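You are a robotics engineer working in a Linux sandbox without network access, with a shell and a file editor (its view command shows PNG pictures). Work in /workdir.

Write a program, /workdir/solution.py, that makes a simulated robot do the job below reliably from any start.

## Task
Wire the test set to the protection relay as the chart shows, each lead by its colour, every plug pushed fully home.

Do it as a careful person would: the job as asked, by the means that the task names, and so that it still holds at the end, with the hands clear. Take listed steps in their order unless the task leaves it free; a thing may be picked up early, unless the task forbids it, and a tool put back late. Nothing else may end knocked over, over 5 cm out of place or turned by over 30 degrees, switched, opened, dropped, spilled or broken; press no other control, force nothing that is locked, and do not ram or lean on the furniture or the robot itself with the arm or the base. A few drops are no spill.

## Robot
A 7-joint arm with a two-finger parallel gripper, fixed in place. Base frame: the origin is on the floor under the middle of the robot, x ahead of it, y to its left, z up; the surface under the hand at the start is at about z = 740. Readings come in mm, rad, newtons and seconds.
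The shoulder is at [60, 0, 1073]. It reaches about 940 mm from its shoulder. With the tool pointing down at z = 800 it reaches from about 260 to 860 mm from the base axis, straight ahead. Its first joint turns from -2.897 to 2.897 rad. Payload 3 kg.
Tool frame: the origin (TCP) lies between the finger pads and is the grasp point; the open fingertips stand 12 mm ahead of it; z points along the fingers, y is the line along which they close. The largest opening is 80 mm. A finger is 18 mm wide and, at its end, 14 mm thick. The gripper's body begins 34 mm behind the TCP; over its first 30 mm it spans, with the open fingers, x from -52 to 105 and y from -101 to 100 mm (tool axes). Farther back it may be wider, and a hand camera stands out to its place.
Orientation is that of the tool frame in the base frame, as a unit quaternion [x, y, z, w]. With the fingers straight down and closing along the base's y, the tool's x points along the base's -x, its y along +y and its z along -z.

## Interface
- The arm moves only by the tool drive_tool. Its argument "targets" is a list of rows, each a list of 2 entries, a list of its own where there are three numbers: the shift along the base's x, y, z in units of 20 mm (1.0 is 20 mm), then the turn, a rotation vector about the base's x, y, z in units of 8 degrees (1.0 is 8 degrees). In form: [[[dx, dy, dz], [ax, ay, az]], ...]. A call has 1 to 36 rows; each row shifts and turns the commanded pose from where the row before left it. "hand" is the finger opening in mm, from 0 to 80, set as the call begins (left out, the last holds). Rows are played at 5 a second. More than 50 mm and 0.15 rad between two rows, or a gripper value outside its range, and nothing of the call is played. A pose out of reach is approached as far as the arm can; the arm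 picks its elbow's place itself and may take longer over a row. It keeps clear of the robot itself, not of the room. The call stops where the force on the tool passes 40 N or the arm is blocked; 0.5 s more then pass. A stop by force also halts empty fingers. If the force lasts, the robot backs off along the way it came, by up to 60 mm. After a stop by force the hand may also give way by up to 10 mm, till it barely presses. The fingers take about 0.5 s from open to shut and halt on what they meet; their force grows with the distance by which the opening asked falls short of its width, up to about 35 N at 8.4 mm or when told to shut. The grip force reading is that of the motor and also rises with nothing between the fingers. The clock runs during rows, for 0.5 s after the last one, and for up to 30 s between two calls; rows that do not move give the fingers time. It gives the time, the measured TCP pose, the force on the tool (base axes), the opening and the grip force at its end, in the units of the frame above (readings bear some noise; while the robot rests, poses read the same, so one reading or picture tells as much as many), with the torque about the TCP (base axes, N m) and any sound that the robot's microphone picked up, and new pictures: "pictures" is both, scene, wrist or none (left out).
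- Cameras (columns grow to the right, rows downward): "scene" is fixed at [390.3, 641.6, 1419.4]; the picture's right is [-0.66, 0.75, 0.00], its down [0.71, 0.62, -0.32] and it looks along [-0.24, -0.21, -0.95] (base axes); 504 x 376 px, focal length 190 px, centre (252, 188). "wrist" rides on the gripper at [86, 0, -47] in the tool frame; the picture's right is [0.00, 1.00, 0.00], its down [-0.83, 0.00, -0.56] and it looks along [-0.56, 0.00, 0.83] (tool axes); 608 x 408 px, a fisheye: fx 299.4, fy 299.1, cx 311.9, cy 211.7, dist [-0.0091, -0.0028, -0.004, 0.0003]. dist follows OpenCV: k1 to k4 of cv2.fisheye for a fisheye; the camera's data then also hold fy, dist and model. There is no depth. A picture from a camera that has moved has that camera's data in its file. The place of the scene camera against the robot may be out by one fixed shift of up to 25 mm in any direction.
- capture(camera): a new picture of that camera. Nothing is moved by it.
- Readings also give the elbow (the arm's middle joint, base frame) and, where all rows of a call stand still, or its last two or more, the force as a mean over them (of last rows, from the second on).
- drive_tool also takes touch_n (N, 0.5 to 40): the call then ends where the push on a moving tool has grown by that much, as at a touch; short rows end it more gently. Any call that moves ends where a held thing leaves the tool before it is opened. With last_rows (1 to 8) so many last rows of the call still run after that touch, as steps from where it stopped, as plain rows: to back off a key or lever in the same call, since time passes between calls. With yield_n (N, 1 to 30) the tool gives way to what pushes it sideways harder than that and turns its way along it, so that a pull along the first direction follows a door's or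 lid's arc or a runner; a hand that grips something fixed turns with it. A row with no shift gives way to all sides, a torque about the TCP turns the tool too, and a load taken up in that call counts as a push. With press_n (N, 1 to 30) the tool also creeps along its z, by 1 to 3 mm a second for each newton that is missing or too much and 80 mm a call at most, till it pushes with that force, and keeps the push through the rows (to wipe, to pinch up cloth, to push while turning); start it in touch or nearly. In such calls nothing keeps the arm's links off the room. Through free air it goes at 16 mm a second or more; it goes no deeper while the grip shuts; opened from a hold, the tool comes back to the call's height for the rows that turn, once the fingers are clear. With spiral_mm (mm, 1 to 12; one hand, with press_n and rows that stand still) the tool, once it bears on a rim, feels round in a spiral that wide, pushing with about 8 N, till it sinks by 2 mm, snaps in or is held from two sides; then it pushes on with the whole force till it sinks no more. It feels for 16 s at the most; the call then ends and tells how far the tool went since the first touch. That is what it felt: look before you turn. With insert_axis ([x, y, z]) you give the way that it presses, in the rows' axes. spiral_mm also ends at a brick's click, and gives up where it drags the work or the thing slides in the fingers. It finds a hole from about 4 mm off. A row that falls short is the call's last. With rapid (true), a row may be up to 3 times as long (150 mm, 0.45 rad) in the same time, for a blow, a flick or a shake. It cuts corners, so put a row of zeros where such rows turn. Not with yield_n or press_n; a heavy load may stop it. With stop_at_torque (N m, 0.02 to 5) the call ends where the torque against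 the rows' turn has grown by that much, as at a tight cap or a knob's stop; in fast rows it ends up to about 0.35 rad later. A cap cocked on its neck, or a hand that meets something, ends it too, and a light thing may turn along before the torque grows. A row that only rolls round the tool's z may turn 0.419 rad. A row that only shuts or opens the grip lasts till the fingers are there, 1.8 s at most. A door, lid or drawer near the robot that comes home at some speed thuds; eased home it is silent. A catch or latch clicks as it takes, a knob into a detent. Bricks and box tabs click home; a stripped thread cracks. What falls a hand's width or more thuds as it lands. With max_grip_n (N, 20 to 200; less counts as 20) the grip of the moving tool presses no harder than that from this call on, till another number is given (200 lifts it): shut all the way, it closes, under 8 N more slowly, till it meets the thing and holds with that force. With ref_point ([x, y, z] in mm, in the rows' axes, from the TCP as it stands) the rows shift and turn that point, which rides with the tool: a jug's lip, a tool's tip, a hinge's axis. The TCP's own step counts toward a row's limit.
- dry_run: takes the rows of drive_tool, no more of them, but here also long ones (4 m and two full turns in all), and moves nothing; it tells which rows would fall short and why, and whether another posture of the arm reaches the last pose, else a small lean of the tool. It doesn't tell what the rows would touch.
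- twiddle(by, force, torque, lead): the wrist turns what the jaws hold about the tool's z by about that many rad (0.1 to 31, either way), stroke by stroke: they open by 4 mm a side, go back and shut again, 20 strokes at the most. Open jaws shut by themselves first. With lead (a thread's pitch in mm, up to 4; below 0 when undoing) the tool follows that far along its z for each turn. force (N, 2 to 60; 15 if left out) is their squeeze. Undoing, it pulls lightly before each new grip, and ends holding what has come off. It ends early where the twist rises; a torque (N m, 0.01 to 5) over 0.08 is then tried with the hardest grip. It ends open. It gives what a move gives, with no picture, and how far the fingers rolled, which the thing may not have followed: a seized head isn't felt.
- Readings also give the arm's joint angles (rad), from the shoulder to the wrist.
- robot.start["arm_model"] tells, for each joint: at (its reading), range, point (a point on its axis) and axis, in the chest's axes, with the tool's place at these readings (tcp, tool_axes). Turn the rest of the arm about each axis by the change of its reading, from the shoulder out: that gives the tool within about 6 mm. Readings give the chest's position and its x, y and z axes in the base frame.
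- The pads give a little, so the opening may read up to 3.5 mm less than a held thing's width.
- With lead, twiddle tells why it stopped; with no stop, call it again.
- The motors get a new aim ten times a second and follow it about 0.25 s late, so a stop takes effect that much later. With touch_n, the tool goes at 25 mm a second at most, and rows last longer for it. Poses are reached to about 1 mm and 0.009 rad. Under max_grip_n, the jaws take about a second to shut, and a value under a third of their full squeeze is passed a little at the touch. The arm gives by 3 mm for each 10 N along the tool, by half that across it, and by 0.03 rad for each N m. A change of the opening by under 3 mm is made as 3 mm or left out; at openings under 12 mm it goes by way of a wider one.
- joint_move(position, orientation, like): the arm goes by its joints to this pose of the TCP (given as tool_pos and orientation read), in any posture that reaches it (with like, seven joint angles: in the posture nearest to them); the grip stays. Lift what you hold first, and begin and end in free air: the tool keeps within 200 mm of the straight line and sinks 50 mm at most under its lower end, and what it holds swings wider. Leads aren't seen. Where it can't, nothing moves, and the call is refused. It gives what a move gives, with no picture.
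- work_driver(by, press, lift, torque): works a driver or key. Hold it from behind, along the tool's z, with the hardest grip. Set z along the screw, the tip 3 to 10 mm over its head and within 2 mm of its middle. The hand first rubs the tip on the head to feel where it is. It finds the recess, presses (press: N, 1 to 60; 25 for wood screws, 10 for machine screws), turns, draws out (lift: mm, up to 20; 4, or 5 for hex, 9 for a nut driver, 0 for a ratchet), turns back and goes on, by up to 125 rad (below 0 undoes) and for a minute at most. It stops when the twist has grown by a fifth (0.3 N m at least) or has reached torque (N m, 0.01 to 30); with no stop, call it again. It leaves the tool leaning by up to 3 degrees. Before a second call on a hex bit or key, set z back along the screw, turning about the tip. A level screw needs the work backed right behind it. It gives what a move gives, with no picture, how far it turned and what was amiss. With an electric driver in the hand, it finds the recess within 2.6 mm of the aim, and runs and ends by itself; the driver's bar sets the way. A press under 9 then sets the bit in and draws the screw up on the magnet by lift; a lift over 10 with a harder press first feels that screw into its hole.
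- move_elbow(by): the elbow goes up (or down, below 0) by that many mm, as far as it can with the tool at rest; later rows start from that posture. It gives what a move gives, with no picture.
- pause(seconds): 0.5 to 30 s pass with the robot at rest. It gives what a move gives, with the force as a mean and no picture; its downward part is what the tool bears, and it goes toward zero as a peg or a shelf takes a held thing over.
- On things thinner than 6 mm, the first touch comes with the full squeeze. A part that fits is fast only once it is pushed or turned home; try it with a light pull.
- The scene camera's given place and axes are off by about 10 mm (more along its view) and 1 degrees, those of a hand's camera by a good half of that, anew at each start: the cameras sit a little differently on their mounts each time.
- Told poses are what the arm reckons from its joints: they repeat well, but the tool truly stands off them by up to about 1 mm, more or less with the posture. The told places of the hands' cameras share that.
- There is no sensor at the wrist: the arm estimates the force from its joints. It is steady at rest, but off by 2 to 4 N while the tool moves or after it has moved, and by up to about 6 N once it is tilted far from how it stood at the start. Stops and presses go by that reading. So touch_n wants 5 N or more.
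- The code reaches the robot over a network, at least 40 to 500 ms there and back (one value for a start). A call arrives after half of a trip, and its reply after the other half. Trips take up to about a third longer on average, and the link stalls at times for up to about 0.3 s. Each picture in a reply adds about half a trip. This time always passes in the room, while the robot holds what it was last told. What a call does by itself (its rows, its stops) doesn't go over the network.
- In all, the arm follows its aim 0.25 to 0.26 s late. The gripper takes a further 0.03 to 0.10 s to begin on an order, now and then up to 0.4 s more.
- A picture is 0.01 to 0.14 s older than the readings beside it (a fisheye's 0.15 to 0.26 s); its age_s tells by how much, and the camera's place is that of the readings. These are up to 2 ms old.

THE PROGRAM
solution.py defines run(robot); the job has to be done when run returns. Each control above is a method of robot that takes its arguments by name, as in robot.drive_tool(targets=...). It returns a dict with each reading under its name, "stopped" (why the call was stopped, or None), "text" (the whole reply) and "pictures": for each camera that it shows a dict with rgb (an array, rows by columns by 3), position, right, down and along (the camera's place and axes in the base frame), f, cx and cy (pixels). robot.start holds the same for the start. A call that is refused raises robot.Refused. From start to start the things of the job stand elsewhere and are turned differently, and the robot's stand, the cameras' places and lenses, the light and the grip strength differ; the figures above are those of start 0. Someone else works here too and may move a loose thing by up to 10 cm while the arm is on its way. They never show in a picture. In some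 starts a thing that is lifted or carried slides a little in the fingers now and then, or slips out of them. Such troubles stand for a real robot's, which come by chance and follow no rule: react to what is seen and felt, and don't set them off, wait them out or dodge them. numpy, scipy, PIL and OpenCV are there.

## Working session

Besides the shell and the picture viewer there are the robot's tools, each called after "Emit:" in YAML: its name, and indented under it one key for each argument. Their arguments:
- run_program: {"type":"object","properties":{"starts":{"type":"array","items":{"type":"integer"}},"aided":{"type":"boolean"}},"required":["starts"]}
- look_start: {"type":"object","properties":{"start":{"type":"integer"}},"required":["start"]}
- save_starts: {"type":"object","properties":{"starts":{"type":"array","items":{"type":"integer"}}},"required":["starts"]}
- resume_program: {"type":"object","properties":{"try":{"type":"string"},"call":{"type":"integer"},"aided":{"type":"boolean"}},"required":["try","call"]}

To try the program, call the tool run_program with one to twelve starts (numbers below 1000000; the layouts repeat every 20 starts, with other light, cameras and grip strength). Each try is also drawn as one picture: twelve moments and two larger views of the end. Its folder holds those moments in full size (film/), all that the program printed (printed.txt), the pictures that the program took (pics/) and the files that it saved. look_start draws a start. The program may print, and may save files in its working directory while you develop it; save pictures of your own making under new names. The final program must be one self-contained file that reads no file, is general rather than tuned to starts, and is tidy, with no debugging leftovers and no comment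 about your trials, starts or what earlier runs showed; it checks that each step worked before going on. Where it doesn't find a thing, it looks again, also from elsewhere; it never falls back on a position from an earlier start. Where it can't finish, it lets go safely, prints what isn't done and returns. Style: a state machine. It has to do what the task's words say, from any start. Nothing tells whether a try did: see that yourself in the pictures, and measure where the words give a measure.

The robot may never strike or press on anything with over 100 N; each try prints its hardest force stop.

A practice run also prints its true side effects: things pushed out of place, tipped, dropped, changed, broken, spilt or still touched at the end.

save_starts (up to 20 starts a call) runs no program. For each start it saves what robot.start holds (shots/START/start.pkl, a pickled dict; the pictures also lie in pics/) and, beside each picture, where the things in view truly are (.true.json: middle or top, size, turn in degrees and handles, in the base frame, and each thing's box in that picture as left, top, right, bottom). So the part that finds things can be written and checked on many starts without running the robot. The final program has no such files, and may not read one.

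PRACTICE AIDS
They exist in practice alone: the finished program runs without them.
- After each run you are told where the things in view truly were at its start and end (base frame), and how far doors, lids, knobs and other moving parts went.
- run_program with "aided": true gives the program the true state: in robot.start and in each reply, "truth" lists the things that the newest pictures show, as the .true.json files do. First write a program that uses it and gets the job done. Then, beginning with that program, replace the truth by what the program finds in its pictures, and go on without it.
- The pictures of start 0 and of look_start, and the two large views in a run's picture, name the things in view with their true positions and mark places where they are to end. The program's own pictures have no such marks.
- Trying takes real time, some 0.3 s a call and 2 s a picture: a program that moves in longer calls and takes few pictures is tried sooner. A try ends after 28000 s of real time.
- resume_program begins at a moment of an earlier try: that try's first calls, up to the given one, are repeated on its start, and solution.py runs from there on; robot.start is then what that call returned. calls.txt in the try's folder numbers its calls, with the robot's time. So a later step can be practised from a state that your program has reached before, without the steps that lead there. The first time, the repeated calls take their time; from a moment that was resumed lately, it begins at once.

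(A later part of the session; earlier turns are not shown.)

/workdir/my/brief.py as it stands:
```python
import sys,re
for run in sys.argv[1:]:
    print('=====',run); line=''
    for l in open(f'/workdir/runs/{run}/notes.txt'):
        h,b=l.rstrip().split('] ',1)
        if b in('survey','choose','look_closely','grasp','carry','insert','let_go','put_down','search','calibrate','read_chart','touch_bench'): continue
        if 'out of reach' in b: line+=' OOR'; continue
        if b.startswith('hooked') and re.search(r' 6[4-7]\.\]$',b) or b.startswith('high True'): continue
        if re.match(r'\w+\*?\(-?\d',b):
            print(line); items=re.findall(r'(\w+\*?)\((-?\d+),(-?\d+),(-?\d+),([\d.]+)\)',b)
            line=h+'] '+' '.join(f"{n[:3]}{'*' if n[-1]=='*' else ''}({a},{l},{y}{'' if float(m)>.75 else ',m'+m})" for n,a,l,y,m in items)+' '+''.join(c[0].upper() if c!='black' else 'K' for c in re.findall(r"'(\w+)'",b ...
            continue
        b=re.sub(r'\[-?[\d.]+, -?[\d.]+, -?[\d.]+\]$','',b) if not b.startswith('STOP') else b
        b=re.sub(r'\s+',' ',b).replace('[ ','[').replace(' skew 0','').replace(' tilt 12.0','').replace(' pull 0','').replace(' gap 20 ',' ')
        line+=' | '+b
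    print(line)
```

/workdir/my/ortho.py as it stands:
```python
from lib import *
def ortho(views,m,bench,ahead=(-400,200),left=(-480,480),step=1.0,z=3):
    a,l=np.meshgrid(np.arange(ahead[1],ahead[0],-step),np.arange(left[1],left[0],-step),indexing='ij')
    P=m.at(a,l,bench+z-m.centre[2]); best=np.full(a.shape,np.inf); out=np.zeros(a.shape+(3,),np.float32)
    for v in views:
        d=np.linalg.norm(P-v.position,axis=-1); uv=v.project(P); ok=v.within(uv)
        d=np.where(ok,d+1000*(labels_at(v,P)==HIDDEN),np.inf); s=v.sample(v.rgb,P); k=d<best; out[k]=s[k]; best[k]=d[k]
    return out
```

```bash
cd /workdir && python3 my/brief.py 017_start47 | cut -c1-230
```

```text
===== 017_start47
 | [3.34 1.2 -0.61 -0.48 0.15 -0.99] 0.14919594318701024 | !! chart: red to 1, yellow to 3, blue to 5, black to 2, green to 6, white to 4 | bench seen 740.1 felt 740.2 
[20 49s] red(-113,-8,1) red(-112,-53,2) yel(-88,270,-6) yel(-82,315,-6) blu(-110,-128,-4) blu(-114,-172,-4) bla(-84,131,39) bla(-96,162,29) gre(-148,-275,16) gre(-160,-232,16) whi(-62,33,9) whi(-63,75,8) 
     | ['red', 'white', 'black', 'yellow', 'blue', 'green'] [0. 0. 2. 2.4 0. 2.3] [[3, 5]] | red (0, 1) [-111.3 -53.1 -38.6] yaw 1 pitch -0 match 0.93 along -10.0 cost 0.1 | short 0.7 gap 20.0  | shut 11.5 | gap 11.5  | force 23.0
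[36 98s] red(-91,16,12) yel(-83,314,-6) yel(-87,270,-6) blu(-113,-173,-4) blu(-110,-128,-4) bla(-96,162,29) bla(-85,131,39) gre(-160,-232,16) gre(-147,-276,16) whi(-63,33,9) whi(-63,75,7) 
     | red (0, 0) [-90.5 15.7 -38.5] yaw 13 pitch -0 match 0.88 along -13.0 cost 2.5 | short 2.7 gap 20.2  | shut 11.5 | gap 11.5  | force 23.0 | touch [-10.5 -0.6 0.1] end [0.4 -0.3 0.1] snap True gap 11.5 
[53 168s] yel(-82,315,-6) yel(-87,270,-6) blu(-113,-173,-4) blu(-110,-128,-4) bla(-84,131,39) bla(-95,162,29) gre(-160,-232,16) gre(-148,-275,16) whi(-63,41,14) whi(-63,75,6) 
     | ['white', 'black', 'yellow', 'blue', 'green'] [0. 2. 2.3 0. 2.2] [[3, 0], [3, 5], [5, 0]] | white (5, 0) [-63.2 41.1 -37.8] yaw 14 pitch -0 match 0.90 along -10.0 cost 0.3 | short 0.5 gap 20.3  | shut 11.7 | gap 11.7  | for
[68 214s] yel(-82,315,-6) yel(-87,270,-6) blu(-110,-128,-4) blu(-113,-173,-4) bla(-84,131,39) bla(-96,162,29) gre(-160,-232,16) gre(-148,-276,16) whi(-43,81,-1) 
     | white (5, 1) [-42.8 80.6 -37.9] yaw -1 pitch 0 match 0.91 along -26.0 skew -8 gap 23 cost 9.5 | short 0.9 gap 22.6  | shut 11.6 | to [-110. 80. -39.] 0 | left [0. 0. 24.] 11.6 
[82 254s] yel(-82,315,-6) yel(-87,270,-6) blu(-113,-172,-4) blu(-111,-128,-4) bla(-82,134,36) bla(-95,162,29) gre(-148,-275,16) gre(-160,-232,16) whi(-74,86,-8) 
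     | white (5, 1) [-73.9 85.9 -37.5] yaw -8 pitch -2 match 0.89 along -10.0 cost 0.4 | short 1.0 gap 19.9  | shut 11.7 | gap 11.7  | force 17.0 | touch [-5.7 -0.8 -0.6] end [-0.2 -0.7 -0.8] snap True gap 11.7 
[98 325s] yel(-82,315,-6) yel(-87,270,-6) blu(-110,-128,-4) blu(-113,-172,-4) bla(-90,167,58) bla(-51,126,77,m0.75) gre(-148,-275,16) gre(-160,-232,16) 
     | ['black', 'yellow', 'blue', 'green'] [0. 2. 3. 0.] [[3, 0], [3, 5]] | black (3, 0) [-89.2 167.7 -37.8] yaw 57 pitch -0 match 0.85 along -10.0 skew -8 gap 23 cost 1.2 | short 0.9 gap 22.7  | shut 11.6 | gap 11.6  | force 17.
[113 372s] yel(-82,315,-6) yel(-87,270,-6) blu(-113,-173,-4) blu(-110,-128,-4) bla(-52,127,75,m0.72) gre(-148,-275,15) gre(-160,-232,16) 
     | black (3, 1) [-52.3 127.1 -31.6] yaw 75 pitch -8 match 0.72 along -96.5 skew -25 tilt 16.0 gap 13 cost 10.5 | short 0.5 gap 12.6  | shut 2.5 | to [-190. 90. -43.] 31 | left [59. -5. 35.] 2.5  | !! black lead: its cord could
[126 412s] yel(-82,314,-6) yel(-87,270,-6) blu(-113,-172,-4) blu(-110,-128,-4) bla(-52,127,74,m0.72) gre(-160,-232,16) gre(-148,-275,16) 
     | black (3, 1) [-52.3 126.8 -31.5] yaw 74 pitch -8 match 0.72 along -126.5 skew -29 tilt 16.0 gap 18 cost 13.1 | short 0.8 gap 17.5  | shut 2.6 | to [-210. 70. -43.] 32 | left [52. 1. 36.] 2.6  | !! black lead: its cord could
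[139 453s] yel(-82,315,-6) yel(-87,270,-6) blu(-110,-128,-4) blu(-113,-172,-4) bla(-50,126,76,m0.71) gre(-148,-275,16) gre(-160,-232,16) 
     | black (3, 1) [-50.4 125.8 -33.6] yaw 76 pitch -7 match 0.71 along -236.5 skew -121 tilt 16.0 gap 18 cost 17.3 | short 1.0 gap 17.7  | shut 2.8 | to [-220. -70. -43.] -38 | left [12. 30. 38.] 2.8 
[153 501s] yel(-82,315,-6) yel(-87,270,-6) blu(-110,-128,-4) blu(-113,-173,-4) bla(-44,117,68,m0.71) gre(-147,-276,16) gre(-160,-233,16) 
     | black (3, 1) [-44.3 117.2 -28.4] yaw 68 pitch -10 match 0.71 along -266.5 skew 5 tilt 16.0 gap 18 cost 20.4 | short 1.0 gap 17.7  | shut 3.1 | to [-240. -30. -43.] 71 | left [22. 14. 40.] 3.1 
[166 548s] yel(-82,315,-6) yel(-87,270,-6) blu(-114,-172,-4) blu(-110,-128,-4) bla(-42,107,66,m0.71) gre(-148,-275,16) gre(-160,-232,16) 
     | black (3, 1) [-41.8 107.1 -27.9] yaw 66 pitch -10 match 0.71 along -236.5 skew -112 tilt 16.0 gap 18 cost 21.3 | HARD stops so far: 1, the hardest at 40 N grasp {'touch_n': 8} stopped in row 20: the force on the tool passed
[180 593s] yel(-83,315,-6) yel(-87,270,-6) blu(-110,-128,-4) blu(-113,-173,-4) bla(-37,115,60,m0.70) gre(-148,-275,16) gre(-160,-232,16) 
     | black (3, 1) [-36.5 114.6 -26.9] yaw 60 pitch -11 match 0.70 along -256.5 skew -130 tilt 16.0 gap 18 cost 23.9 | short 0.8 gap 17.8  | shut 2.7 | to [-240. -40. -43.] -72 | left [22. 11. 39.] 2.8 
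[194 640s] yel(-82,315,-6) yel(-87,270,-6) blu(-113,-173,-4) blu(-110,-128,-4) bla(-37,101,55,m0.72) gre(-147,-275,16) gre(-160,-232,16) 
     | black (3, 1) [-37.5 101.1 -26.1] yaw 55 pitch -16 match 0.72 along -236.5 skew -107 tilt 16.0 gap 18 cost 23.4 | short 0.9 gap 17.7  | shut 2.6 | to [-220. -60. -43.] -47 | left [10. 15. 30.] 2.7 
[214 709s] yel(-82,315,-6) yel(-87,270,-6) blu(-110,-128,-4) blu(-114,-173,-4) gre(-148,-275,16) gre(-160,-232,16) bla(-30,113,52,m0.00) 
     | black (3, 1) [-29.7 112.6 -20. ] yaw 52 pitch 0 match 0.00 along -256.5 skew -131 tilt 16.0 gap 18 cost 24.0 | short 1.4 gap 18.0  | shut 2.9 | to [-250. -30. -43.] -80 | left [28. 6. 40.] 3.0 
[234 778s] yel(-82,314,-6) yel(-87,269,-6) blu(-113,-173,-4) blu(-110,-128,-4) gre(-148,-276,16) gre(-160,-232,16) bla(-31,104,50,m0.00) 
     | black (3, 1) [-31. 103.7 -18. ] yaw 50 pitch 0 match 0.00 along -246.5 skew -106 tilt 16.0 gap 18 cost 23.6 | short 1.1 gap 17.9  | shut 3.1 | to [-230. -60. -43.] -51 | left [14. 22. 36.] 3.1 
[254 849s] yel(-82,314,-6) yel(-87,270,-6) blu(-110,-128,-4) blu(-113,-173,-4) gre(-148,-275,16) gre(-160,-232,16) bla(-37,104,54,m0.00) 
     | black (3, 1) [-36.6 103.9 -17.5] yaw 54 pitch 0 match 0.00 along -236.5 skew -87 tilt 16.0 gap 18 cost 23.2 | short 0.9 gap 17.7  | shut 2.6 | to [-220. -70. -43.] -27 | left [7. 18. 28.] 2.7 
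[268 897s] yel(-83,315,-6) yel(-87,270,-6) blu(-110,-128,-4) blu(-113,-173,-4) bla(-47,89,52,m0.70) gre(-148,-275,16) gre(-160,-232,16) 
     | black (3, 1) [-46.8 89.5 -28.1] yaw 52 pitch -18 match 0.70 along -226.5 skew -85 tilt 16.0 gap 18 cost 23.0 | short 1.1 gap 18.0  | shut 2.6 | to [-220. -50. -43.] -31 | left [1. 3. 15.] 2.8 
[288 964s] yel(-82,315,-6) yel(-87,270,-6) blu(-113,-173,-4) blu(-110,-128,-4) gre(-148,-275,16) gre(-160,-232,16) bla(-47,93,53,m0.00) 
     | black (3, 1) [-46.8 93.1 -17.5] yaw 53 pitch 0 match 0.00 along -236.5 skew -94 tilt 16.0 gap 18 cost 23.7 | HARD stops so far: 2, the hardest at 76 N grasp {'touch_n': 8} stopped in row 20: the force on the tool passed its
[302 1010s] yel(-83,314,-6) yel(-88,270,-6) blu(-113,-173,-4) blu(-110,-128,-4) bla(-53,90,59,m0.66) gre(-148,-275,16) gre(-160,-232,16) 
     | black (3, 1) [-52.6 89.8 -30.6] yaw 59 pitch -10 match 0.66 along -266.5 skew -6 tilt 16.0 gap 18 cost 24.0 | short 1.1 gap 17.7  | shut 2.8 | to [-240. -30. -43.] 52 | left [20. 12. 35.] 2.8 
[315 1055s] yel(-82,314,-6) yel(-88,270,-6) blu(-110,-127,-4) blu(-113,-172,-4) bla(-53,90,61,m0.66) gre(-147,-275,16) gre(-160,-232,16) 
     | black (3, 1) [-52.7 90.5 -27.3] yaw 61 pitch -12 match 0.66 along -226.5 skew -101 tilt 16.0 gap 18 cost 23.1 | short 1.1 gap 18.5  | shut 2.6 | to [-220. -70. -43.] -34 | left [6. 15. 25.] 2.7 
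[329 1102s] yel(-82,314,-6) yel(-87,270,-6) blu(-110,-128,-4) blu(-113,-172,-4) bla(-54,89,59,m0.65) gre(-160,-232,16) gre(-148,-275,16) 
     | black (3, 1) [-53.9 88.8 -27.1] yaw 59 pitch -12 match 0.65 along -236.5 skew -105 tilt 16.0 gap 18 cost 23.6 | short 1.1 gap 17.5  | shut 2.6 | to [-230. -70. -43.] -43 | left [11. 17. 31.] 2.8 
[343 1148s] yel(-82,315,-6) yel(-87,270,-6) blu(-114,-173,-4) blu(-110,-128,-4) gre(-148,-275,16) gre(-160,-232,16) 
     | ['yellow', 'blue', 'green'] [0. 2. 0.] [] | yellow (1, 0) [-86.8 270. -39.7] yaw -6 pitch 0 match 0.86 along -10.0 cost 0.2 | short 1.7 gap 19.5  | shut 11.6 | gap 11.5  | force 23.0 | touch [-10.2 -0.4 -0.5] end [0.9 -0.4 
[359 1195s] yel(-76,319,18) blu(-110,-127,-4) blu(-113,-172,-4) gre(-148,-275,16) gre(-160,-232,16) 
     | yellow (1, 1) [-75.8 318.5 -39.6] yaw 18 pitch -1 match 0.85 along -10.0 cost 0.3 | short 1.0 gap 19.5  | shut 11.5 | gap 11.5  | force 17.0 | touch [-3.4 -0.8 -0.3] end [0.6 -0.6 0.2] snap True gap 11.5 
[375 1270s] blu(-110,-128,-4) blu(-113,-172,-4) gre(-148,-275,16) gre(-160,-232,16) 
     | ['blue', 'green'] [2. 0.] [] | blue (2, 1) [-113. -172.5 -38.5] yaw -4 pitch -0 match 0.94 along -10.0 cost 0.2 | short 0.5 gap 20.4  | shut 11.7 | gap 11.7  | force 17.0 | touch [-4.6 -0.7 0. ] end [0.3 -0.6 -0.1] snap Tru
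[390 1315s] blu(-110,-128,-4) gre(-148,-275,16) gre(-160,-232,16) 
     | blue (2, 0) [-109.6 -127.5 -38.8] yaw -4 pitch 1 match 0.93 along -13.0 gap 18 cost 7.6 pull 43 | short 2.0 gap 17.8  | shut 11.6 | gap 11.5  | force 23.0 | touch [-12.8 -0.7 -0.2] end [-2.7 -0.6 -0.3] snap True gap 11.5 
[408 1385s] gre(-148,-275,16) gre(-160,-232,16) 
     | ['green'] [0.] [] | green (4, 1) [-159.8 -231.9 -37.8] yaw 16 pitch -0 match 0.93 along -10.0 cost 0.3 | short 1.2 gap 20.1  | shut 11.6 | gap 11.6  | force 17.0 | touch [-3.5 -0.7 -0.2] end [0.5 -0.7 -0.2] snap True gap 11
[423 1428s] gre(-102,-323,-28) 
     | green (4, 0) [-101.1 -323.3 -38.9] yaw -28 pitch -1 match 0.92 along -10.0 skew -8 gap 23 cost 0.8 | short 0.9 gap 23.0  | shut 11.7 | gap 11.7  | force 17.0 | touch [-2.5 -0.6 -0.5] end [1.7 -0.3 -0.5] snap True gap 11.7  
[470 1582s] bla(-58,86,59,m0.67) 
     | black (3, 1) [-57.7 86.5 -29.1] yaw 59 pitch -11 match 0.67 along -216.5 skew -90 tilt 16.0 gap 13 cost 22.7 | short 0.7 gap 13.0  | shut 2.9 | to [-300. 180. -43.] -80 OOR | left [61. -147. 29.] 2.9  OOR OOR OOR OOR OOR OO
[498 1624s] bla(435,120,-0,m0.00) 
     | !! black lead: no place was found at which it can be taken OOR OOR OOR OOR OOR OOR OOR OOR OOR OOR OOR OOR OOR OOR OOR OOR OOR OOR
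[516 1641s] bla(435,120,-0,m0.00) 
     | !! black lead: no place was found at which it can be taken OOR OOR OOR OOR OOR OOR | relocate OOR OOR | top 0.25 | 0 [0.5 0. 0. ] 0.1 OOR OOR | top 0.25 | 1 [0. 0. 0.] 0.0 OOR OOR OOR OOR OOR OOR OOR OOR OOR OOR OOR OOR OOR
[544 1667s] bla(435,120,-0,m0.00) 
     | !! black lead: no place was found at which it can be taken OOR OOR OOR OOR OOR OOR OOR OOR OOR OOR OOR OOR OOR OOR OOR OOR OOR OOR
[562 1684s] bla(435,120,-0,m0.00) 
     | !! black lead: no place was found at which it can be taken | inspect OOR | (0, 0) -0.2 0.91 | (1, 0) -0.3 0.88 | (2, 0) -0.3 0.87 | (3, 0) -0.9 0.8 | (4, 0) 1.2 0.88 | (5, 0) 0.2 0.9 | (0, 1) -0.3 0.92 | (1, 1) 0.2 0.86 | (
```

```bash
cd /workdir && cat my/oseq.py my/show.py; cat src/f_grasp.py
```

```text
from ortho import *
# usage: seq.py run first count [step]  -> ortho of each survey
run=sys.argv[1]; a=int(sys.argv[2]); n=int(sys.argv[3]); step=float(sys.argv[4]) if len(sys.argv)>4 else 1.7
ims=[]
for ep in episodes(run)[a:a+n]:
    vs=[rview(run,c) for c in ep[-4:]] if len(ep)<=4 else [rview(run,c) for c in ep[:3]+ep[-1:]]; m=mid_of(vs[0].cases)
    im=np.ascontiguousarray(ortho(vs[:3],m,vs[0].bench,ahead=(-430,40),left=(-400,400),step=step).astype(np.uint8))
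    for x in (-100,-200,-300): cv2.line(im,(0,int((40-x)/step)),(8,int((40-x)/step)),(255,0,255),1)
    cv2.putText(im,f'{ep[0]}',(3,14),0,0.5,(255,255,0),1); ims.append(im)
tile(ims,4 if step>1.5 else 3)
# usage: show.py run cols scale call...   (pictures by call number from rec/)
import sys,pickle,cv2,numpy as np
run=sys.argv[1]; cols=int(sys.argv[2]); sc=float(sys.argv[3]); ims=[]
import glob,os
have=sorted(int(os.path.basename(f)[:4]) for f in glob.glob(f'/workdir/runs/{run}/rec/*.pkl'))
for c in sys.argv[4:]:
    c=min(have,key=lambda h:abs(h-int(c)))
    d=pickle.load(open(f'/workdir/runs/{run}/rec/{c:04d}.pkl','rb'))
    im=np.ascontiguousarray(d['r']['pictures']['wrist']['rgb'][::-1,::-1,::-1]).astype(np.uint8)
    im=cv2.resize(im,None,fx=sc,fy=sc,interpolation=cv2.INTER_CUBIC if sc>1 else cv2.INTER_AREA)
    cv2.putText(im,f"{c} {d['state']}",(3,14),0,0.5,(0,255,255),1); ims.append(im)
H,W=ims[0].shape[:2]; o=np.zeros(((len(ims)+cols-1)//cols*H,cols*W,3),np.uint8)
for k,i in enumerate(ims): o[k//cols*H:k//cols*H+H,k%cols*W:k%cols*W+W]=i
cv2.imwrite('/workdir/my/t.png',o)


# ---------------------------------------------------------------- choosing a grip

CAMERA_PLACE = np.array([86.3, 0.0, -47.3])     # in the tool's frame
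WRIST_LENGTH = 207.0    # from the wrist's middle to the TCP
TILT = 12.0             # the usual lean: lifts the hand's front over the cases, keeps the camera off the bench
SEATING_TILTS = (9.0, 30.0)     # between which the hand may lean at a socket
HOME_DEPTH = 13.5       # from the panel to the middle of a plug that is fully home
CORD_LENGTH = 450.0
WIDE_PLAY = 14.0        # the most by which the fingers open wider than what they take
BODY_CORNER = np.array([24.0, 101.0, -34.0])    # of the flat underside of the hand's body
HAND_UNDERSIDE = grid([-1, 0, 1], np.linspace(-1, 1, 21), [1]) * BODY_CORNER
HAND_BODY = np.concatenate([
    grid([-30, 30], np.linspace(-101, 101, 11), [-60, -90]),
    grid([-52], [-30, 0, 30], [-55, -90]),
    grid([72, 96], [-18, 0, 18], [-40]), grid([106], [-18, 0, 18], [-54, -75])])


def fingertip_drop(tilt):
    """How far the fingers' lowest edge lies under the TCP."""
    return 12 * np.cos(np.radians(tilt)) + 9 * abs(np.sin(np.radians(tilt)))


def finger_points(gap):
    """Points on the outside of both fingers, in the tool's frame."""
    one = np.concatenate([grid([-9, 0, 9], [0, 7, 14], [12, 0]), grid([-10, 10], [12, 19, 26], [-16]),
                          grid([-11, 11], [20, 29, 38], [-30])]) + [0, gap / 2, 0]
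    return np.concatenate([one, one * [1, -1, 1]])


def room_under_body(plug, position, axes):
    """How far a plug's top stays from the underside of the hand's body when that comes down to this pose."""
    along = np.linspace(PLUG_TAIL, PLUG_SHOULDER, 12)
    top = plug.at(along) + np.outer(np.interp(along, [PLUG_TAIL, PLUG_REAR], [2.6, PLUG_HALF]), UP)
    points = (top - position) @ axes
    below = (BODY_CORNER[2] - points[:, 2]) / axes[2, 2]
    beside = (np.abs(points + np.outer(below, axes[2])) - BODY_CORNER)[:, :2].max(1) - PLUG_HALF
    return np.maximum(below + 1.0, beside).min()


def cramped(points, finger_ways):
    """A cost for tool poses that bring the wrist so near to the robot's own body that the arm may not take them."""
    return 0.2 * np.maximum(350.0 - np.linalg.norm((points - WRIST_LENGTH * finger_ways)[..., :2], axis=-1), 0.0)


def seated_plug(colour, case, index):
    return Plug(colour, case.socket(index) - HOME_DEPTH * heading(case.yaw), case.yaw)


def same_plug(one, other):
    return other is not None and one.colour == other.colour and np.linalg.norm(one.centre - other.centre) < 11


@dataclass
class Grip:
    plug: Plug
    point: np.ndarray       # the place on the lead that comes between the fingers
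    along: float            # how far that is along the lead from the plug's middle, toward its tip
    yaw: float
    tilt: float
    gap: float
    position: np.ndarray    # of the TCP
    cost: float
    direct: bool = False    # fit to put the plug in with
    pull_back: float = 0.0  # how far to draw the plug out from under cords before lifting it

    @property
    def axes(self):
        return hand_axes(self.yaw, self.tilt)

    @property
    def on_cord(self):
        return self.along < PLUG_TAIL

    @property
    def widths(self):
        """The least and the most that the opening may read when the fingers hold what they should."""
        if self.on_cord:
            return 1.2, 5.2
        return (10.3, 12.8) if PLUG_REAR < self.along < PLUG_SHOULDER else (3.0, 12.8)


class Clutter:
    """What lies on the bench and sticks out of the cases, as far as the hand has to mind it."""

    def __init__(self, views, loose, seated, cases, bench, failed, moves):
        self.views, self.loose, self.seated, self.cases, self.bench = views, loose, seated, cases, bench
        self.failed = failed
        self.middle = between(*cases)
        self.move_costs = 7.0 + 2.0 * np.minimum(moves, 5)      # of a grip that only serves to move a lead's plug

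    def cords_near(self, points, margin):
        """The places round these points (2 mm apart) over which there is a cord, each at the least height it can have.

        Gives them with their colours. Loose plugs are left out.
        """
        low, high = points.min(0) - margin, points.max(0) + margin
        places = grid(np.arange(low[0], high[0], 2.0), np.arange(low[1], high[1], 2.0), [self.bench])
        places = places[cdist(places[:, :2], points[:, :2]).min(1) < margin]
        cells = places[:, None] + np.outer([2.0, 6.0, 10.0, 14.0, 19.0, 24.0, 30.0, 36.0, 42.0], UP)
        votes = steep_labels(self.views, cells)
        for plug in self.loose:
            if plug.match > 0 and plug.distance(points).min() < margin + 60:
                nearest = min(self.views, key=lambda view: np.linalg.norm(view.position - plug.centre))
                for view, vote in zip(self.views, votes):
                    mine = vote == plug.colour
                    rim = 2.0 * view.focal[0] / np.linalg.norm(view.position - plug.centre)
                    mine[mine] = outline_distance(view, plug.parts(), view.project(cells[mine])) < rim
                    vote[mine] = BARE if view is nearest else HIDDEN
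        taken = (votes < BARE).any(0) & ~(votes == BARE).any(0)
        rows = np.flatnonzero(taken.any(1))
        levels = taken[rows].argmax(1)
        votes = votes[:, rows, levels]
        return cells[rows, levels], votes[(votes < BARE).argmax(0), np.arange(len(rows))]

    def clearance(self, position, axes, gap, without):
        """How far the hand, coming straight down to this pose, stays from the cases, the rack and the plugs."""
        points = position + np.concatenate([HAND_BODY, finger_points(gap)]) @ axes.T
        whole = np.concatenate([points, position + HAND_UNDERSIDE @ axes.T])
        off_rack = (self.middle.local(whole)[:, :2] - RACK_CORNER).max(1).min()
        room = min(off_rack, *(case.distance(whole).min() - 2.0 for case in self.cases))
        for plug in self.seated + self.loose:
            if np.linalg.norm(plug.centre - position) < 170 and not same_plug(plug, without):
                raised = points.copy()
                raised[:, 2] = np.maximum(points[:, 2], plug.centre[2])
                stiff_cord = 22.0 if plug.centre[2] > self.bench + 30 else 0.0
                room = min(room, plug.distance(raised, stiff_cord).min(), room_under_body(plug, position, axes))
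        return room

    def within_reach(self, point, yaw):
        turn = wrap(yaw - self.middle.yaw)
        return (-100 < turn < 150 and -110 < turn + wrap(self.middle.yaw - bearing(point)) < 170
                and 290 < np.linalg.norm(point[:2]) < 870)

    def failures(self, point, radius):
        return sum(np.linalg.norm(place - point) < radius for place in self.failed)

    def grip_at(self, plug, point, along, yaw, tilt, width, play, lowest, cords):
        """The grip whose fingertips come down to the height lowest, costed by what is in their way; None if none fits.

        The fingers open by play more than the width; where grips have failed, a wide opening is preferred.
        """
        if not self.within_reach(point, yaw):
            return None
        axes, gap = hand_axes(yaw, tilt), width + play
        position = point + axes[:, 2] * (lowest + fingertip_drop(tilt) - point[2]) / axes[2, 2]
        room = self.clearance(position, axes, gap, plug)
        if room < 0.5:
            return None
        x, y, _ = np.abs((cords - point) @ frame(yaw)).T
        height = cords[:, 2] - lowest
        beside = np.where(x < 11.5, y - gap / 2, np.inf)
        trodden = 0.3 if point[2] < self.bench + 2 * CORD_RADIUS + 0.5 else np.where(height > 7, 0.2, 0.05)
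        weights = np.select([beside < 0.5, beside < 14, beside < 4 + 0.85 * height], [0.5, trodden, 0.05])
        cost = (weights.sum() + max(0.0, 3 - room) + 0.06 * abs(tilt - TILT) + 0.01 * abs(wrap(yaw - self.middle.yaw))
                + 0.3 * max(8 - play, 0) + 0.6 * (WIDE_PLAY - play) * min(self.failures(point, 40), 1)
                + 5.0 * self.failures(point, 22 if along < PLUG_TAIL else 9) + cramped(position, axes[:, 2]))
        return Grip(plug, point, along, yaw, tilt, gap, position, cost)

    def plug_grips(self, plug):
        """The ways to take a lying plug itself, the best first."""
        cords, _ = self.cords_near(plug.at(np.array([-25.0, 0.0, 25.0])), 52.0)
        on_plug = (cords - plug.centre) @ frame(plug.yaw)
        across = on_plug[(np.abs(on_plug[:, 1]) < 7) & (on_plug[:, 0] < PLUG_TIP + 2), 0]
        awry = 1.5 * (max(plug.centre[2] - self.bench - PLUG_HALF - 5, 0) + max(abs(plug.pitch) - 7, 0))
        move_cost = self.move_costs[plug.colour]
        found = []
        places = [*product((-10.0, -13.0, -7.0, -4.0, -1.0, 4.0, -18.0, -26.0, 21.0), (0, -8, 8, -16, 16, -25, 25)),
                  *product((-5.0,), (-35, 35, -45, 45))]
        hands = [(TILT, 8.0), (TILT, 5.5), (20.0, 7.0)] + [(TILT, WIDE_PLAY)] * bool(self.failed)
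        for (along, skew), backward, (tilt, play) in product(places, (0, 180), hands):
            width = 2 * PLUG_HALF if -29 < along < 22 else 8.0
            width = width / np.cos(np.radians(skew)) + 20 * np.tan(np.radians(abs(skew)))
            point = plug.at(along)
            lowest = max(self.bench, point[2] - PLUG_HALF - 3) + 0.8
            grip = self.grip_at(plug, point, along, wrap(plug.yaw + skew + backward), tilt, width, play, lowest, cords)
            if grip:
                ahead = across[across > along]
                askew = awry + 0.5 * abs(tilt - plug.pitch - np.clip(tilt - plug.pitch, *SEATING_TILTS))
                grip.direct = askew < move_cost and -13 <= along <= -1 and not backward
                grip.pull_back = PLUG_TIP + 8 - ahead.min() if len(ahead) > 2 else 0.0
                grip.cost += 0.003 * skew ** 2 + 0.02 * abs(skew) + 0.03 * grip.pull_back
                grip.cost += askew + 0.12 * abs(along + 9) if grip.direct else move_cost + 0.05 * abs(along + 4)
                found.append(grip)
        return sorted(found, key=lambda grip: grip.cost)

    def cord_grips(self, plug, cord, lengths):
        """The ways to take the cord that leads to a plug. lengths: how far each of its points is from the plug."""
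        if len(cord) < 5:
            return []
        cords, colours = self.cords_near(cord, 50.0)
        seen = np.sum([labels_at(view, cord) == plug.colour for view in self.views], 0)
        found = []
        for i in range(1, len(cord) - 2, 2):
            if seen[i - 1:i + 2].min() < 2 or cord[i, 2] > self.bench + 28 or np.ptp(cord[max(i - 3, 0):i + 4, 2]) > 12:
                continue
            itself = (colours == plug.colour) & (cdist(cords[:, :2], cord[max(i - 4, 0):i + 5, :2]).min(1) < 4.4)
            others = cords[~itself & (np.linalg.norm(cords - cord[i], axis=1) < 70)]
            way = bearing(cord[max(i - 2, 0)] - cord[i + 2])
            lowest = max(self.bench - 0.5, cord[i, 2] - 9)
            play = WIDE_PLAY if self.failed else 9.0
            for backward, skew, tilt in product((0, 180), (0, -20, 20), (6.0, 16.0)):
                grip = self.grip_at(plug, cord[i], PLUG_TAIL - lengths[i], wrap(way + skew + backward), tilt,
                                    2 * CORD_RADIUS + 0.35 * abs(skew), play, lowest, others)
                if grip:
                    grip.cost += self.move_costs[plug.colour] + 1.5 + 0.05 * abs(skew) + 0.02 * lengths[i]
                    found.append(grip)
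        return found

    def grips(self, plug, partner):
        """All ways to take hold of a loose plug, the best first. partner: the lead's other plug, if that is known."""
        found = self.plug_grips(plug) if plug.match > 0 else []
        move_cost = self.move_costs[plug.colour]
        if not found or found[0].cost > move_cost + 1.5:
            if plug.match > 0:
                cord = trace_cord(self.views, plug, self.bench, 220.0)
                found += self.cord_grips(plug, cord, CORD_STEP * np.arange(len(cord)))
            if partner is not None and min([grip.cost for grip in found], default=np.inf) > move_cost + 5:
                cord = trace_cord(self.views, partner, self.bench, CORD_LENGTH - 60)
                lengths = CORD_LENGTH - CORD_STEP * np.arange(len(cord))
                found += self.cord_grips(plug, cord[lengths < 250][::-1], lengths[lengths < 250][::-1])
        return sorted(found, key=lambda grip: grip.cost)

    def resting_place(self, grip, start, partner):
        """Where to take the gripped point from start, and the hand's yaw there, to leave the plug free to be picked up.

        That is near where it lay, since a springy lead that is moved far takes its other end and its neighbours along.
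        A plug that is held by its cord trails behind. partner: the lead's other plug, if that is known.
        """
        plug, middle = grip.plug, self.middle
        targets = middle.at(*grid(np.arange(-80.0, 30.0 - WORK_DEPTH, -10.0), np.arange(-320.0, 381.0, 10.0), [0.0]).T)
        targets[:, 2] = self.bench + (CORD_RADIUS if grip.on_cord else PLUG_HALF)
        shifts = np.linalg.norm((targets - grip.point)[:, :2], axis=1)
        if grip.on_cord:
            span = np.linalg.norm((plug.centre - grip.point)[:2])
            ways = (plug.centre - targets) * [1, 1, 0]
            pulled = np.linalg.norm(ways, axis=1) - span
            yaws = np.degrees(np.arctan2(ways[:, 1], ways[:, 0]))
            hands = middle.yaw + np.clip(wrap(grip.yaw - middle.yaw) + wrap(yaws - bearing(plug.centre - grip.point)), -80, 120)
            costs = 0.3 * np.maximum(35 - pulled, 0) + 0.04 * (shifts - pulled)
        else:
            span = -grip.along
            backward = abs(wrap(grip.yaw - plug.yaw)) > 90
            hands = np.full(len(targets), middle.yaw + 125.0 * backward)
            yaws = hands + 180.0 * backward
            costs = 0.005 * np.linalg.norm((targets - start)[:, :2], axis=1)
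        centres = targets + span * heading(yaws)
        ahead, left, _ = middle.local(centres).T
        turned = np.abs(wrap(yaws - middle.yaw))
        costs += (0.025 * shifts + 0.2 * np.maximum(ahead + 85 + 0.7 * np.minimum(turned, 60) * (np.abs(left) < 330), 0)
                  + 0.1 * np.maximum(-240 - ahead, 0) + 0.05 * np.maximum(turned - 60, 0)
                  + cramped(targets, np.sin(np.radians(grip.tilt)) * heading(hands)))
        for other in self.loose:
            side = middle.local(other.centre)[1]
            costs += 1.5 * (not same_plug(other, plug)) * ((left - side) * (middle.local(plug.centre)[1] - side) < 0)
        if any(same_plug(other, partner) for other in self.seated):
            costs += 0.3 * np.maximum(np.linalg.norm(targets - partner.centre, axis=1) - CORD_LENGTH - grip.along + 30, 0)
        best = np.argsort(costs)[:400]
        cords, colours = self.cords_near(np.concatenate([centres[best], [plug.centre]]), 45.0)
        cords = cords[colours != plug.colour]
        if partner is not None:
            cords = np.concatenate([cords] + 5 * [trace_cord(self.views, partner, self.bench, 100.0)])
        for i in best:
            x, y, _ = ((cords - centres[i]) @ frame(yaws[i])).T
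            costs[i] += 0.08 * np.sum((np.abs(x + 8) < 18) & (np.abs(y) < 27)) + 0.06 * np.sum((np.abs(x) < 35) & (np.abs(y) < 8))
            passed = np.linspace(plug.centre, centres[i], 30)
            costs[i] += 0.06 * np.sum(cdist(cords[:, :2], passed[:, :2]).min(1) < 5)
            costs[i] += 50 * (self.clearance(targets[i] + 9 * UP, hand_axes(hands[i], grip.tilt), 24.0, plug) < 3)
            costs[i] += sum(20 for other in self.loose if not same_plug(other, plug)
                            and other.distance(centres[i] + np.outer([-25, -10, 5, 25], heading(yaws[i]))).min() < 24)
        i = best[costs[best].argmin()]
        return targets[i], hands[i]
```

View /workdir/runs/017_start47/film.png

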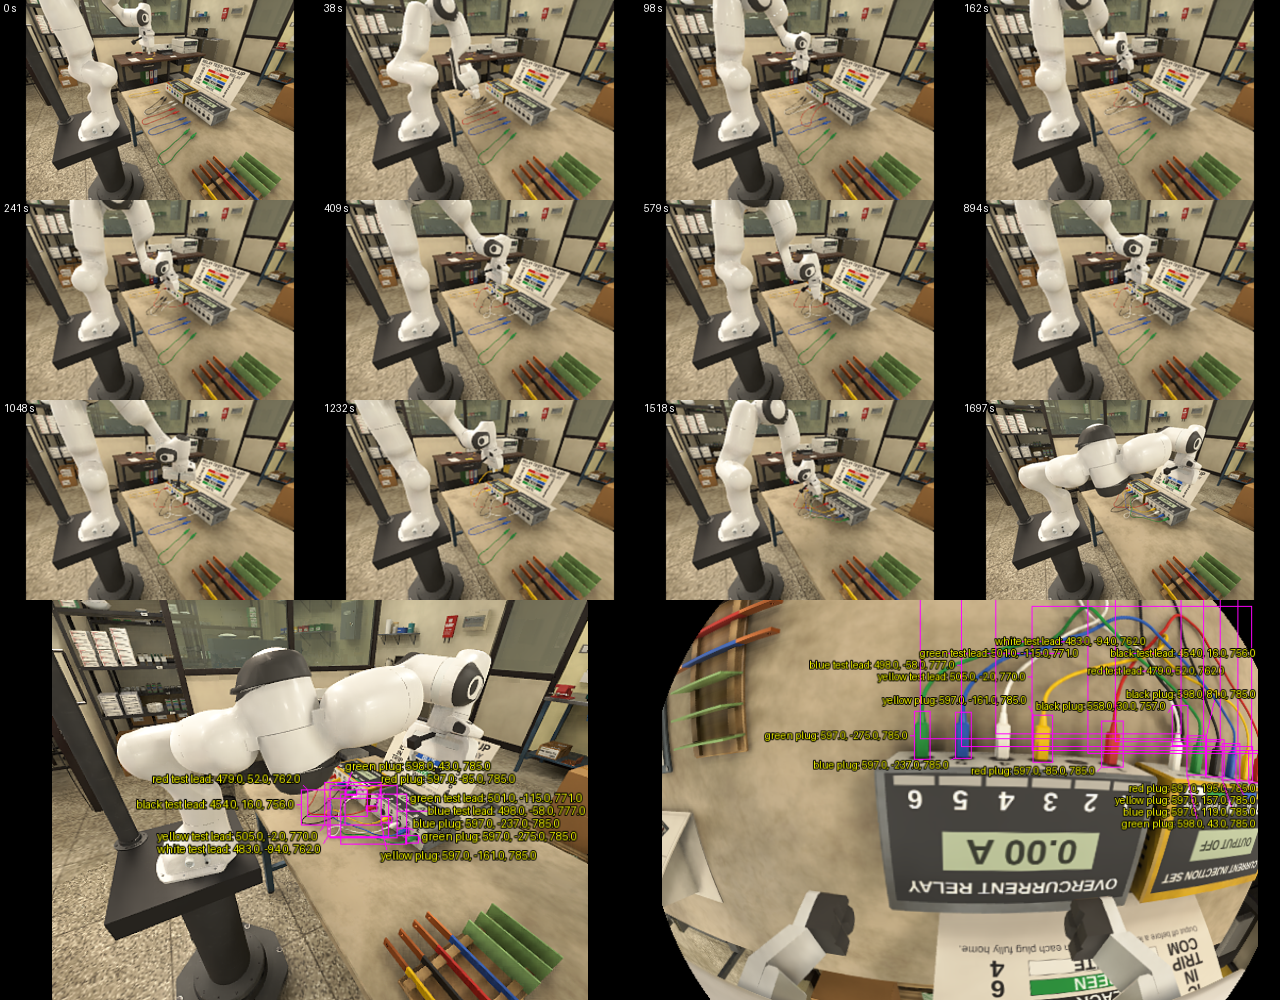

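```bash
cd /workdir/my && rm -f t.png && python3 oseq.py 017_start47 0 12 1.4 && echo ok
```

```text
ok
```

View /workdir/my/t.png

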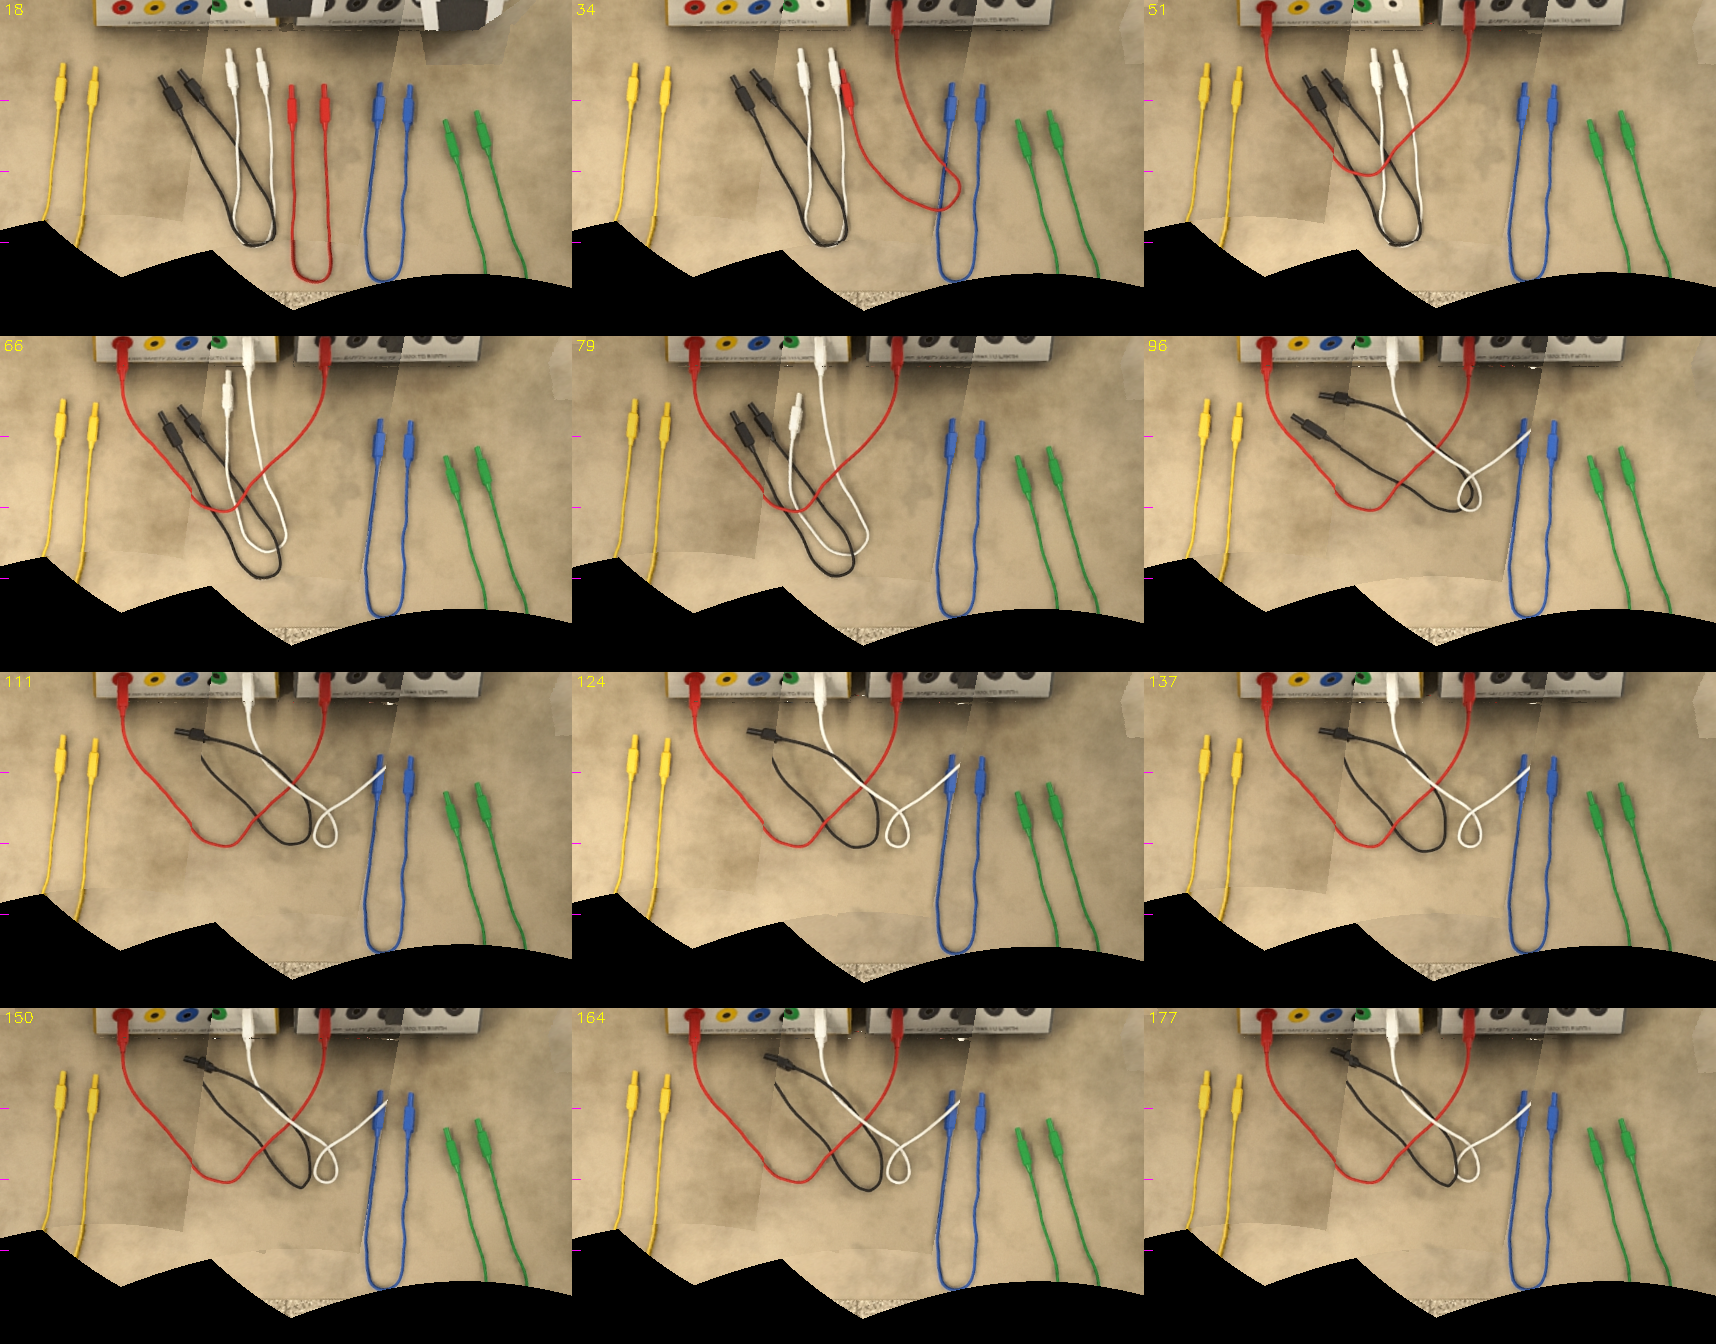

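```bash
cd /workdir && rm -f my/t.png && python3 my/show.py 017_start47 2 1.45 99 114 127 181 && sed -n '/^\[113 /,/^\[153 /p' runs/017_start47/notes.txt | cut -c1-250; sed -n 110,128p runs/017_start47/calls.txt | cut -c1-400
```

```text
[113 372s] choose
[113 372s] yellow(-82,315,-6,0.86) yellow(-87,270,-6,0.84) blue(-113,-173,-4,0.95) blue(-110,-128,-4,0.94) black(-52,127,75,0.72) green(-148,-275,15,0.94) green(-160,-232,16,0.93)
[113 372s] look_closely
[114 378s] black (3, 1) [-52.3 127.1 -31.6] yaw 75 pitch -8 match 0.72 along -96.5 skew -25 tilt 16.0 gap 13 cost 10.5 pull 0
[114 378s] grasp
[116 386s] short 0.5 gap 12.6 [0.3, 1.0, 1.2]
[117 387s] shut 2.5
[117 387s] put_down
[117 387s] to [-190.   90.  -43.] 31
[118 390s] left [59. -5. 35.] 2.5 [5.3, 1.9, 0.7]
[118 390s] !! black lead: its cord could not be drawn away
[119 392s] let_go
[123 404s] survey
[126 412s] choose
[126 412s] yellow(-82,314,-6,0.86) yellow(-87,270,-6,0.85) blue(-113,-172,-4,0.95) blue(-110,-128,-4,0.93) black(-52,127,74,0.72) green(-160,-232,16,0.93) green(-148,-275,16,0.93)
[126 412s] look_closely
[127 418s] black (3, 1) [-52.3 126.8 -31.5] yaw 74 pitch -8 match 0.72 along -126.5 skew -29 tilt 16.0 gap 18 cost 13.1 pull 0
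[127 418s] grasp
[129 426s] short 0.8 gap 17.5 [-0.3, 0.9, 1.3]
[130 427s] shut 2.6
[130 427s] put_down
[130 427s] to [-210.   70.  -43.] 32
[131 430s] left [52.  1. 36.] 2.6 [5.2, 2.8, 0.1]
[131 430s] !! black lead: its cord could not be drawn away
[132 432s] let_go
[136 446s] survey
[139 453s] choose
[139 453s] yellow(-82,315,-6,0.85) yellow(-87,270,-6,0.84) blue(-110,-128,-4,0.94) blue(-113,-172,-4,0.94) black(-50,126,76,0.71) green(-148,-275,16,0.94) green(-160,-232,16,0.93)
[139 453s] look_closely
[140 460s] black (3, 1) [-50.4 125.8 -33.6] yaw 76 pitch -7 match 0.71 along -236.5 skew -121 tilt 16.0 gap 18 cost 17.3 pull 0
[140 460s] grasp
[142 470s] short 1.0 gap 17.7 [-1.0, -0.1, 1.2]
[143 471s] shut 2.8
[143 471s] put_down
[143 471s] to [-220.  -70.  -43.] -38
[144 475s] left [12. 30. 38.] 2.8 [7.0, 6.6, 0.5]
[145 477s] let_go
[149 493s] survey
[153 501s] choose
110 365.0 s drive_tool
111 366.8 s drive_tool
112 369.3 s drive_tool
113 371.9 s drive_tool
114 377.9 s drive_tool
115 381.7 s drive_tool
116 385.7 s drive_tool
117 387.0 s drive_tool
118 389.9 s drive_tool
119 392.0 s drive_tool
120 393.2 s drive_tool
121 398.8 s drive_tool
122 400.3 s drive_tool
123 404.5 s drive_tool
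124 406.9 s drive_tool
125 409.4 s drive_tool
126 411.9 s drive_tool
127 418.3 s drive_tool
128 421.8 s drive_tool
```

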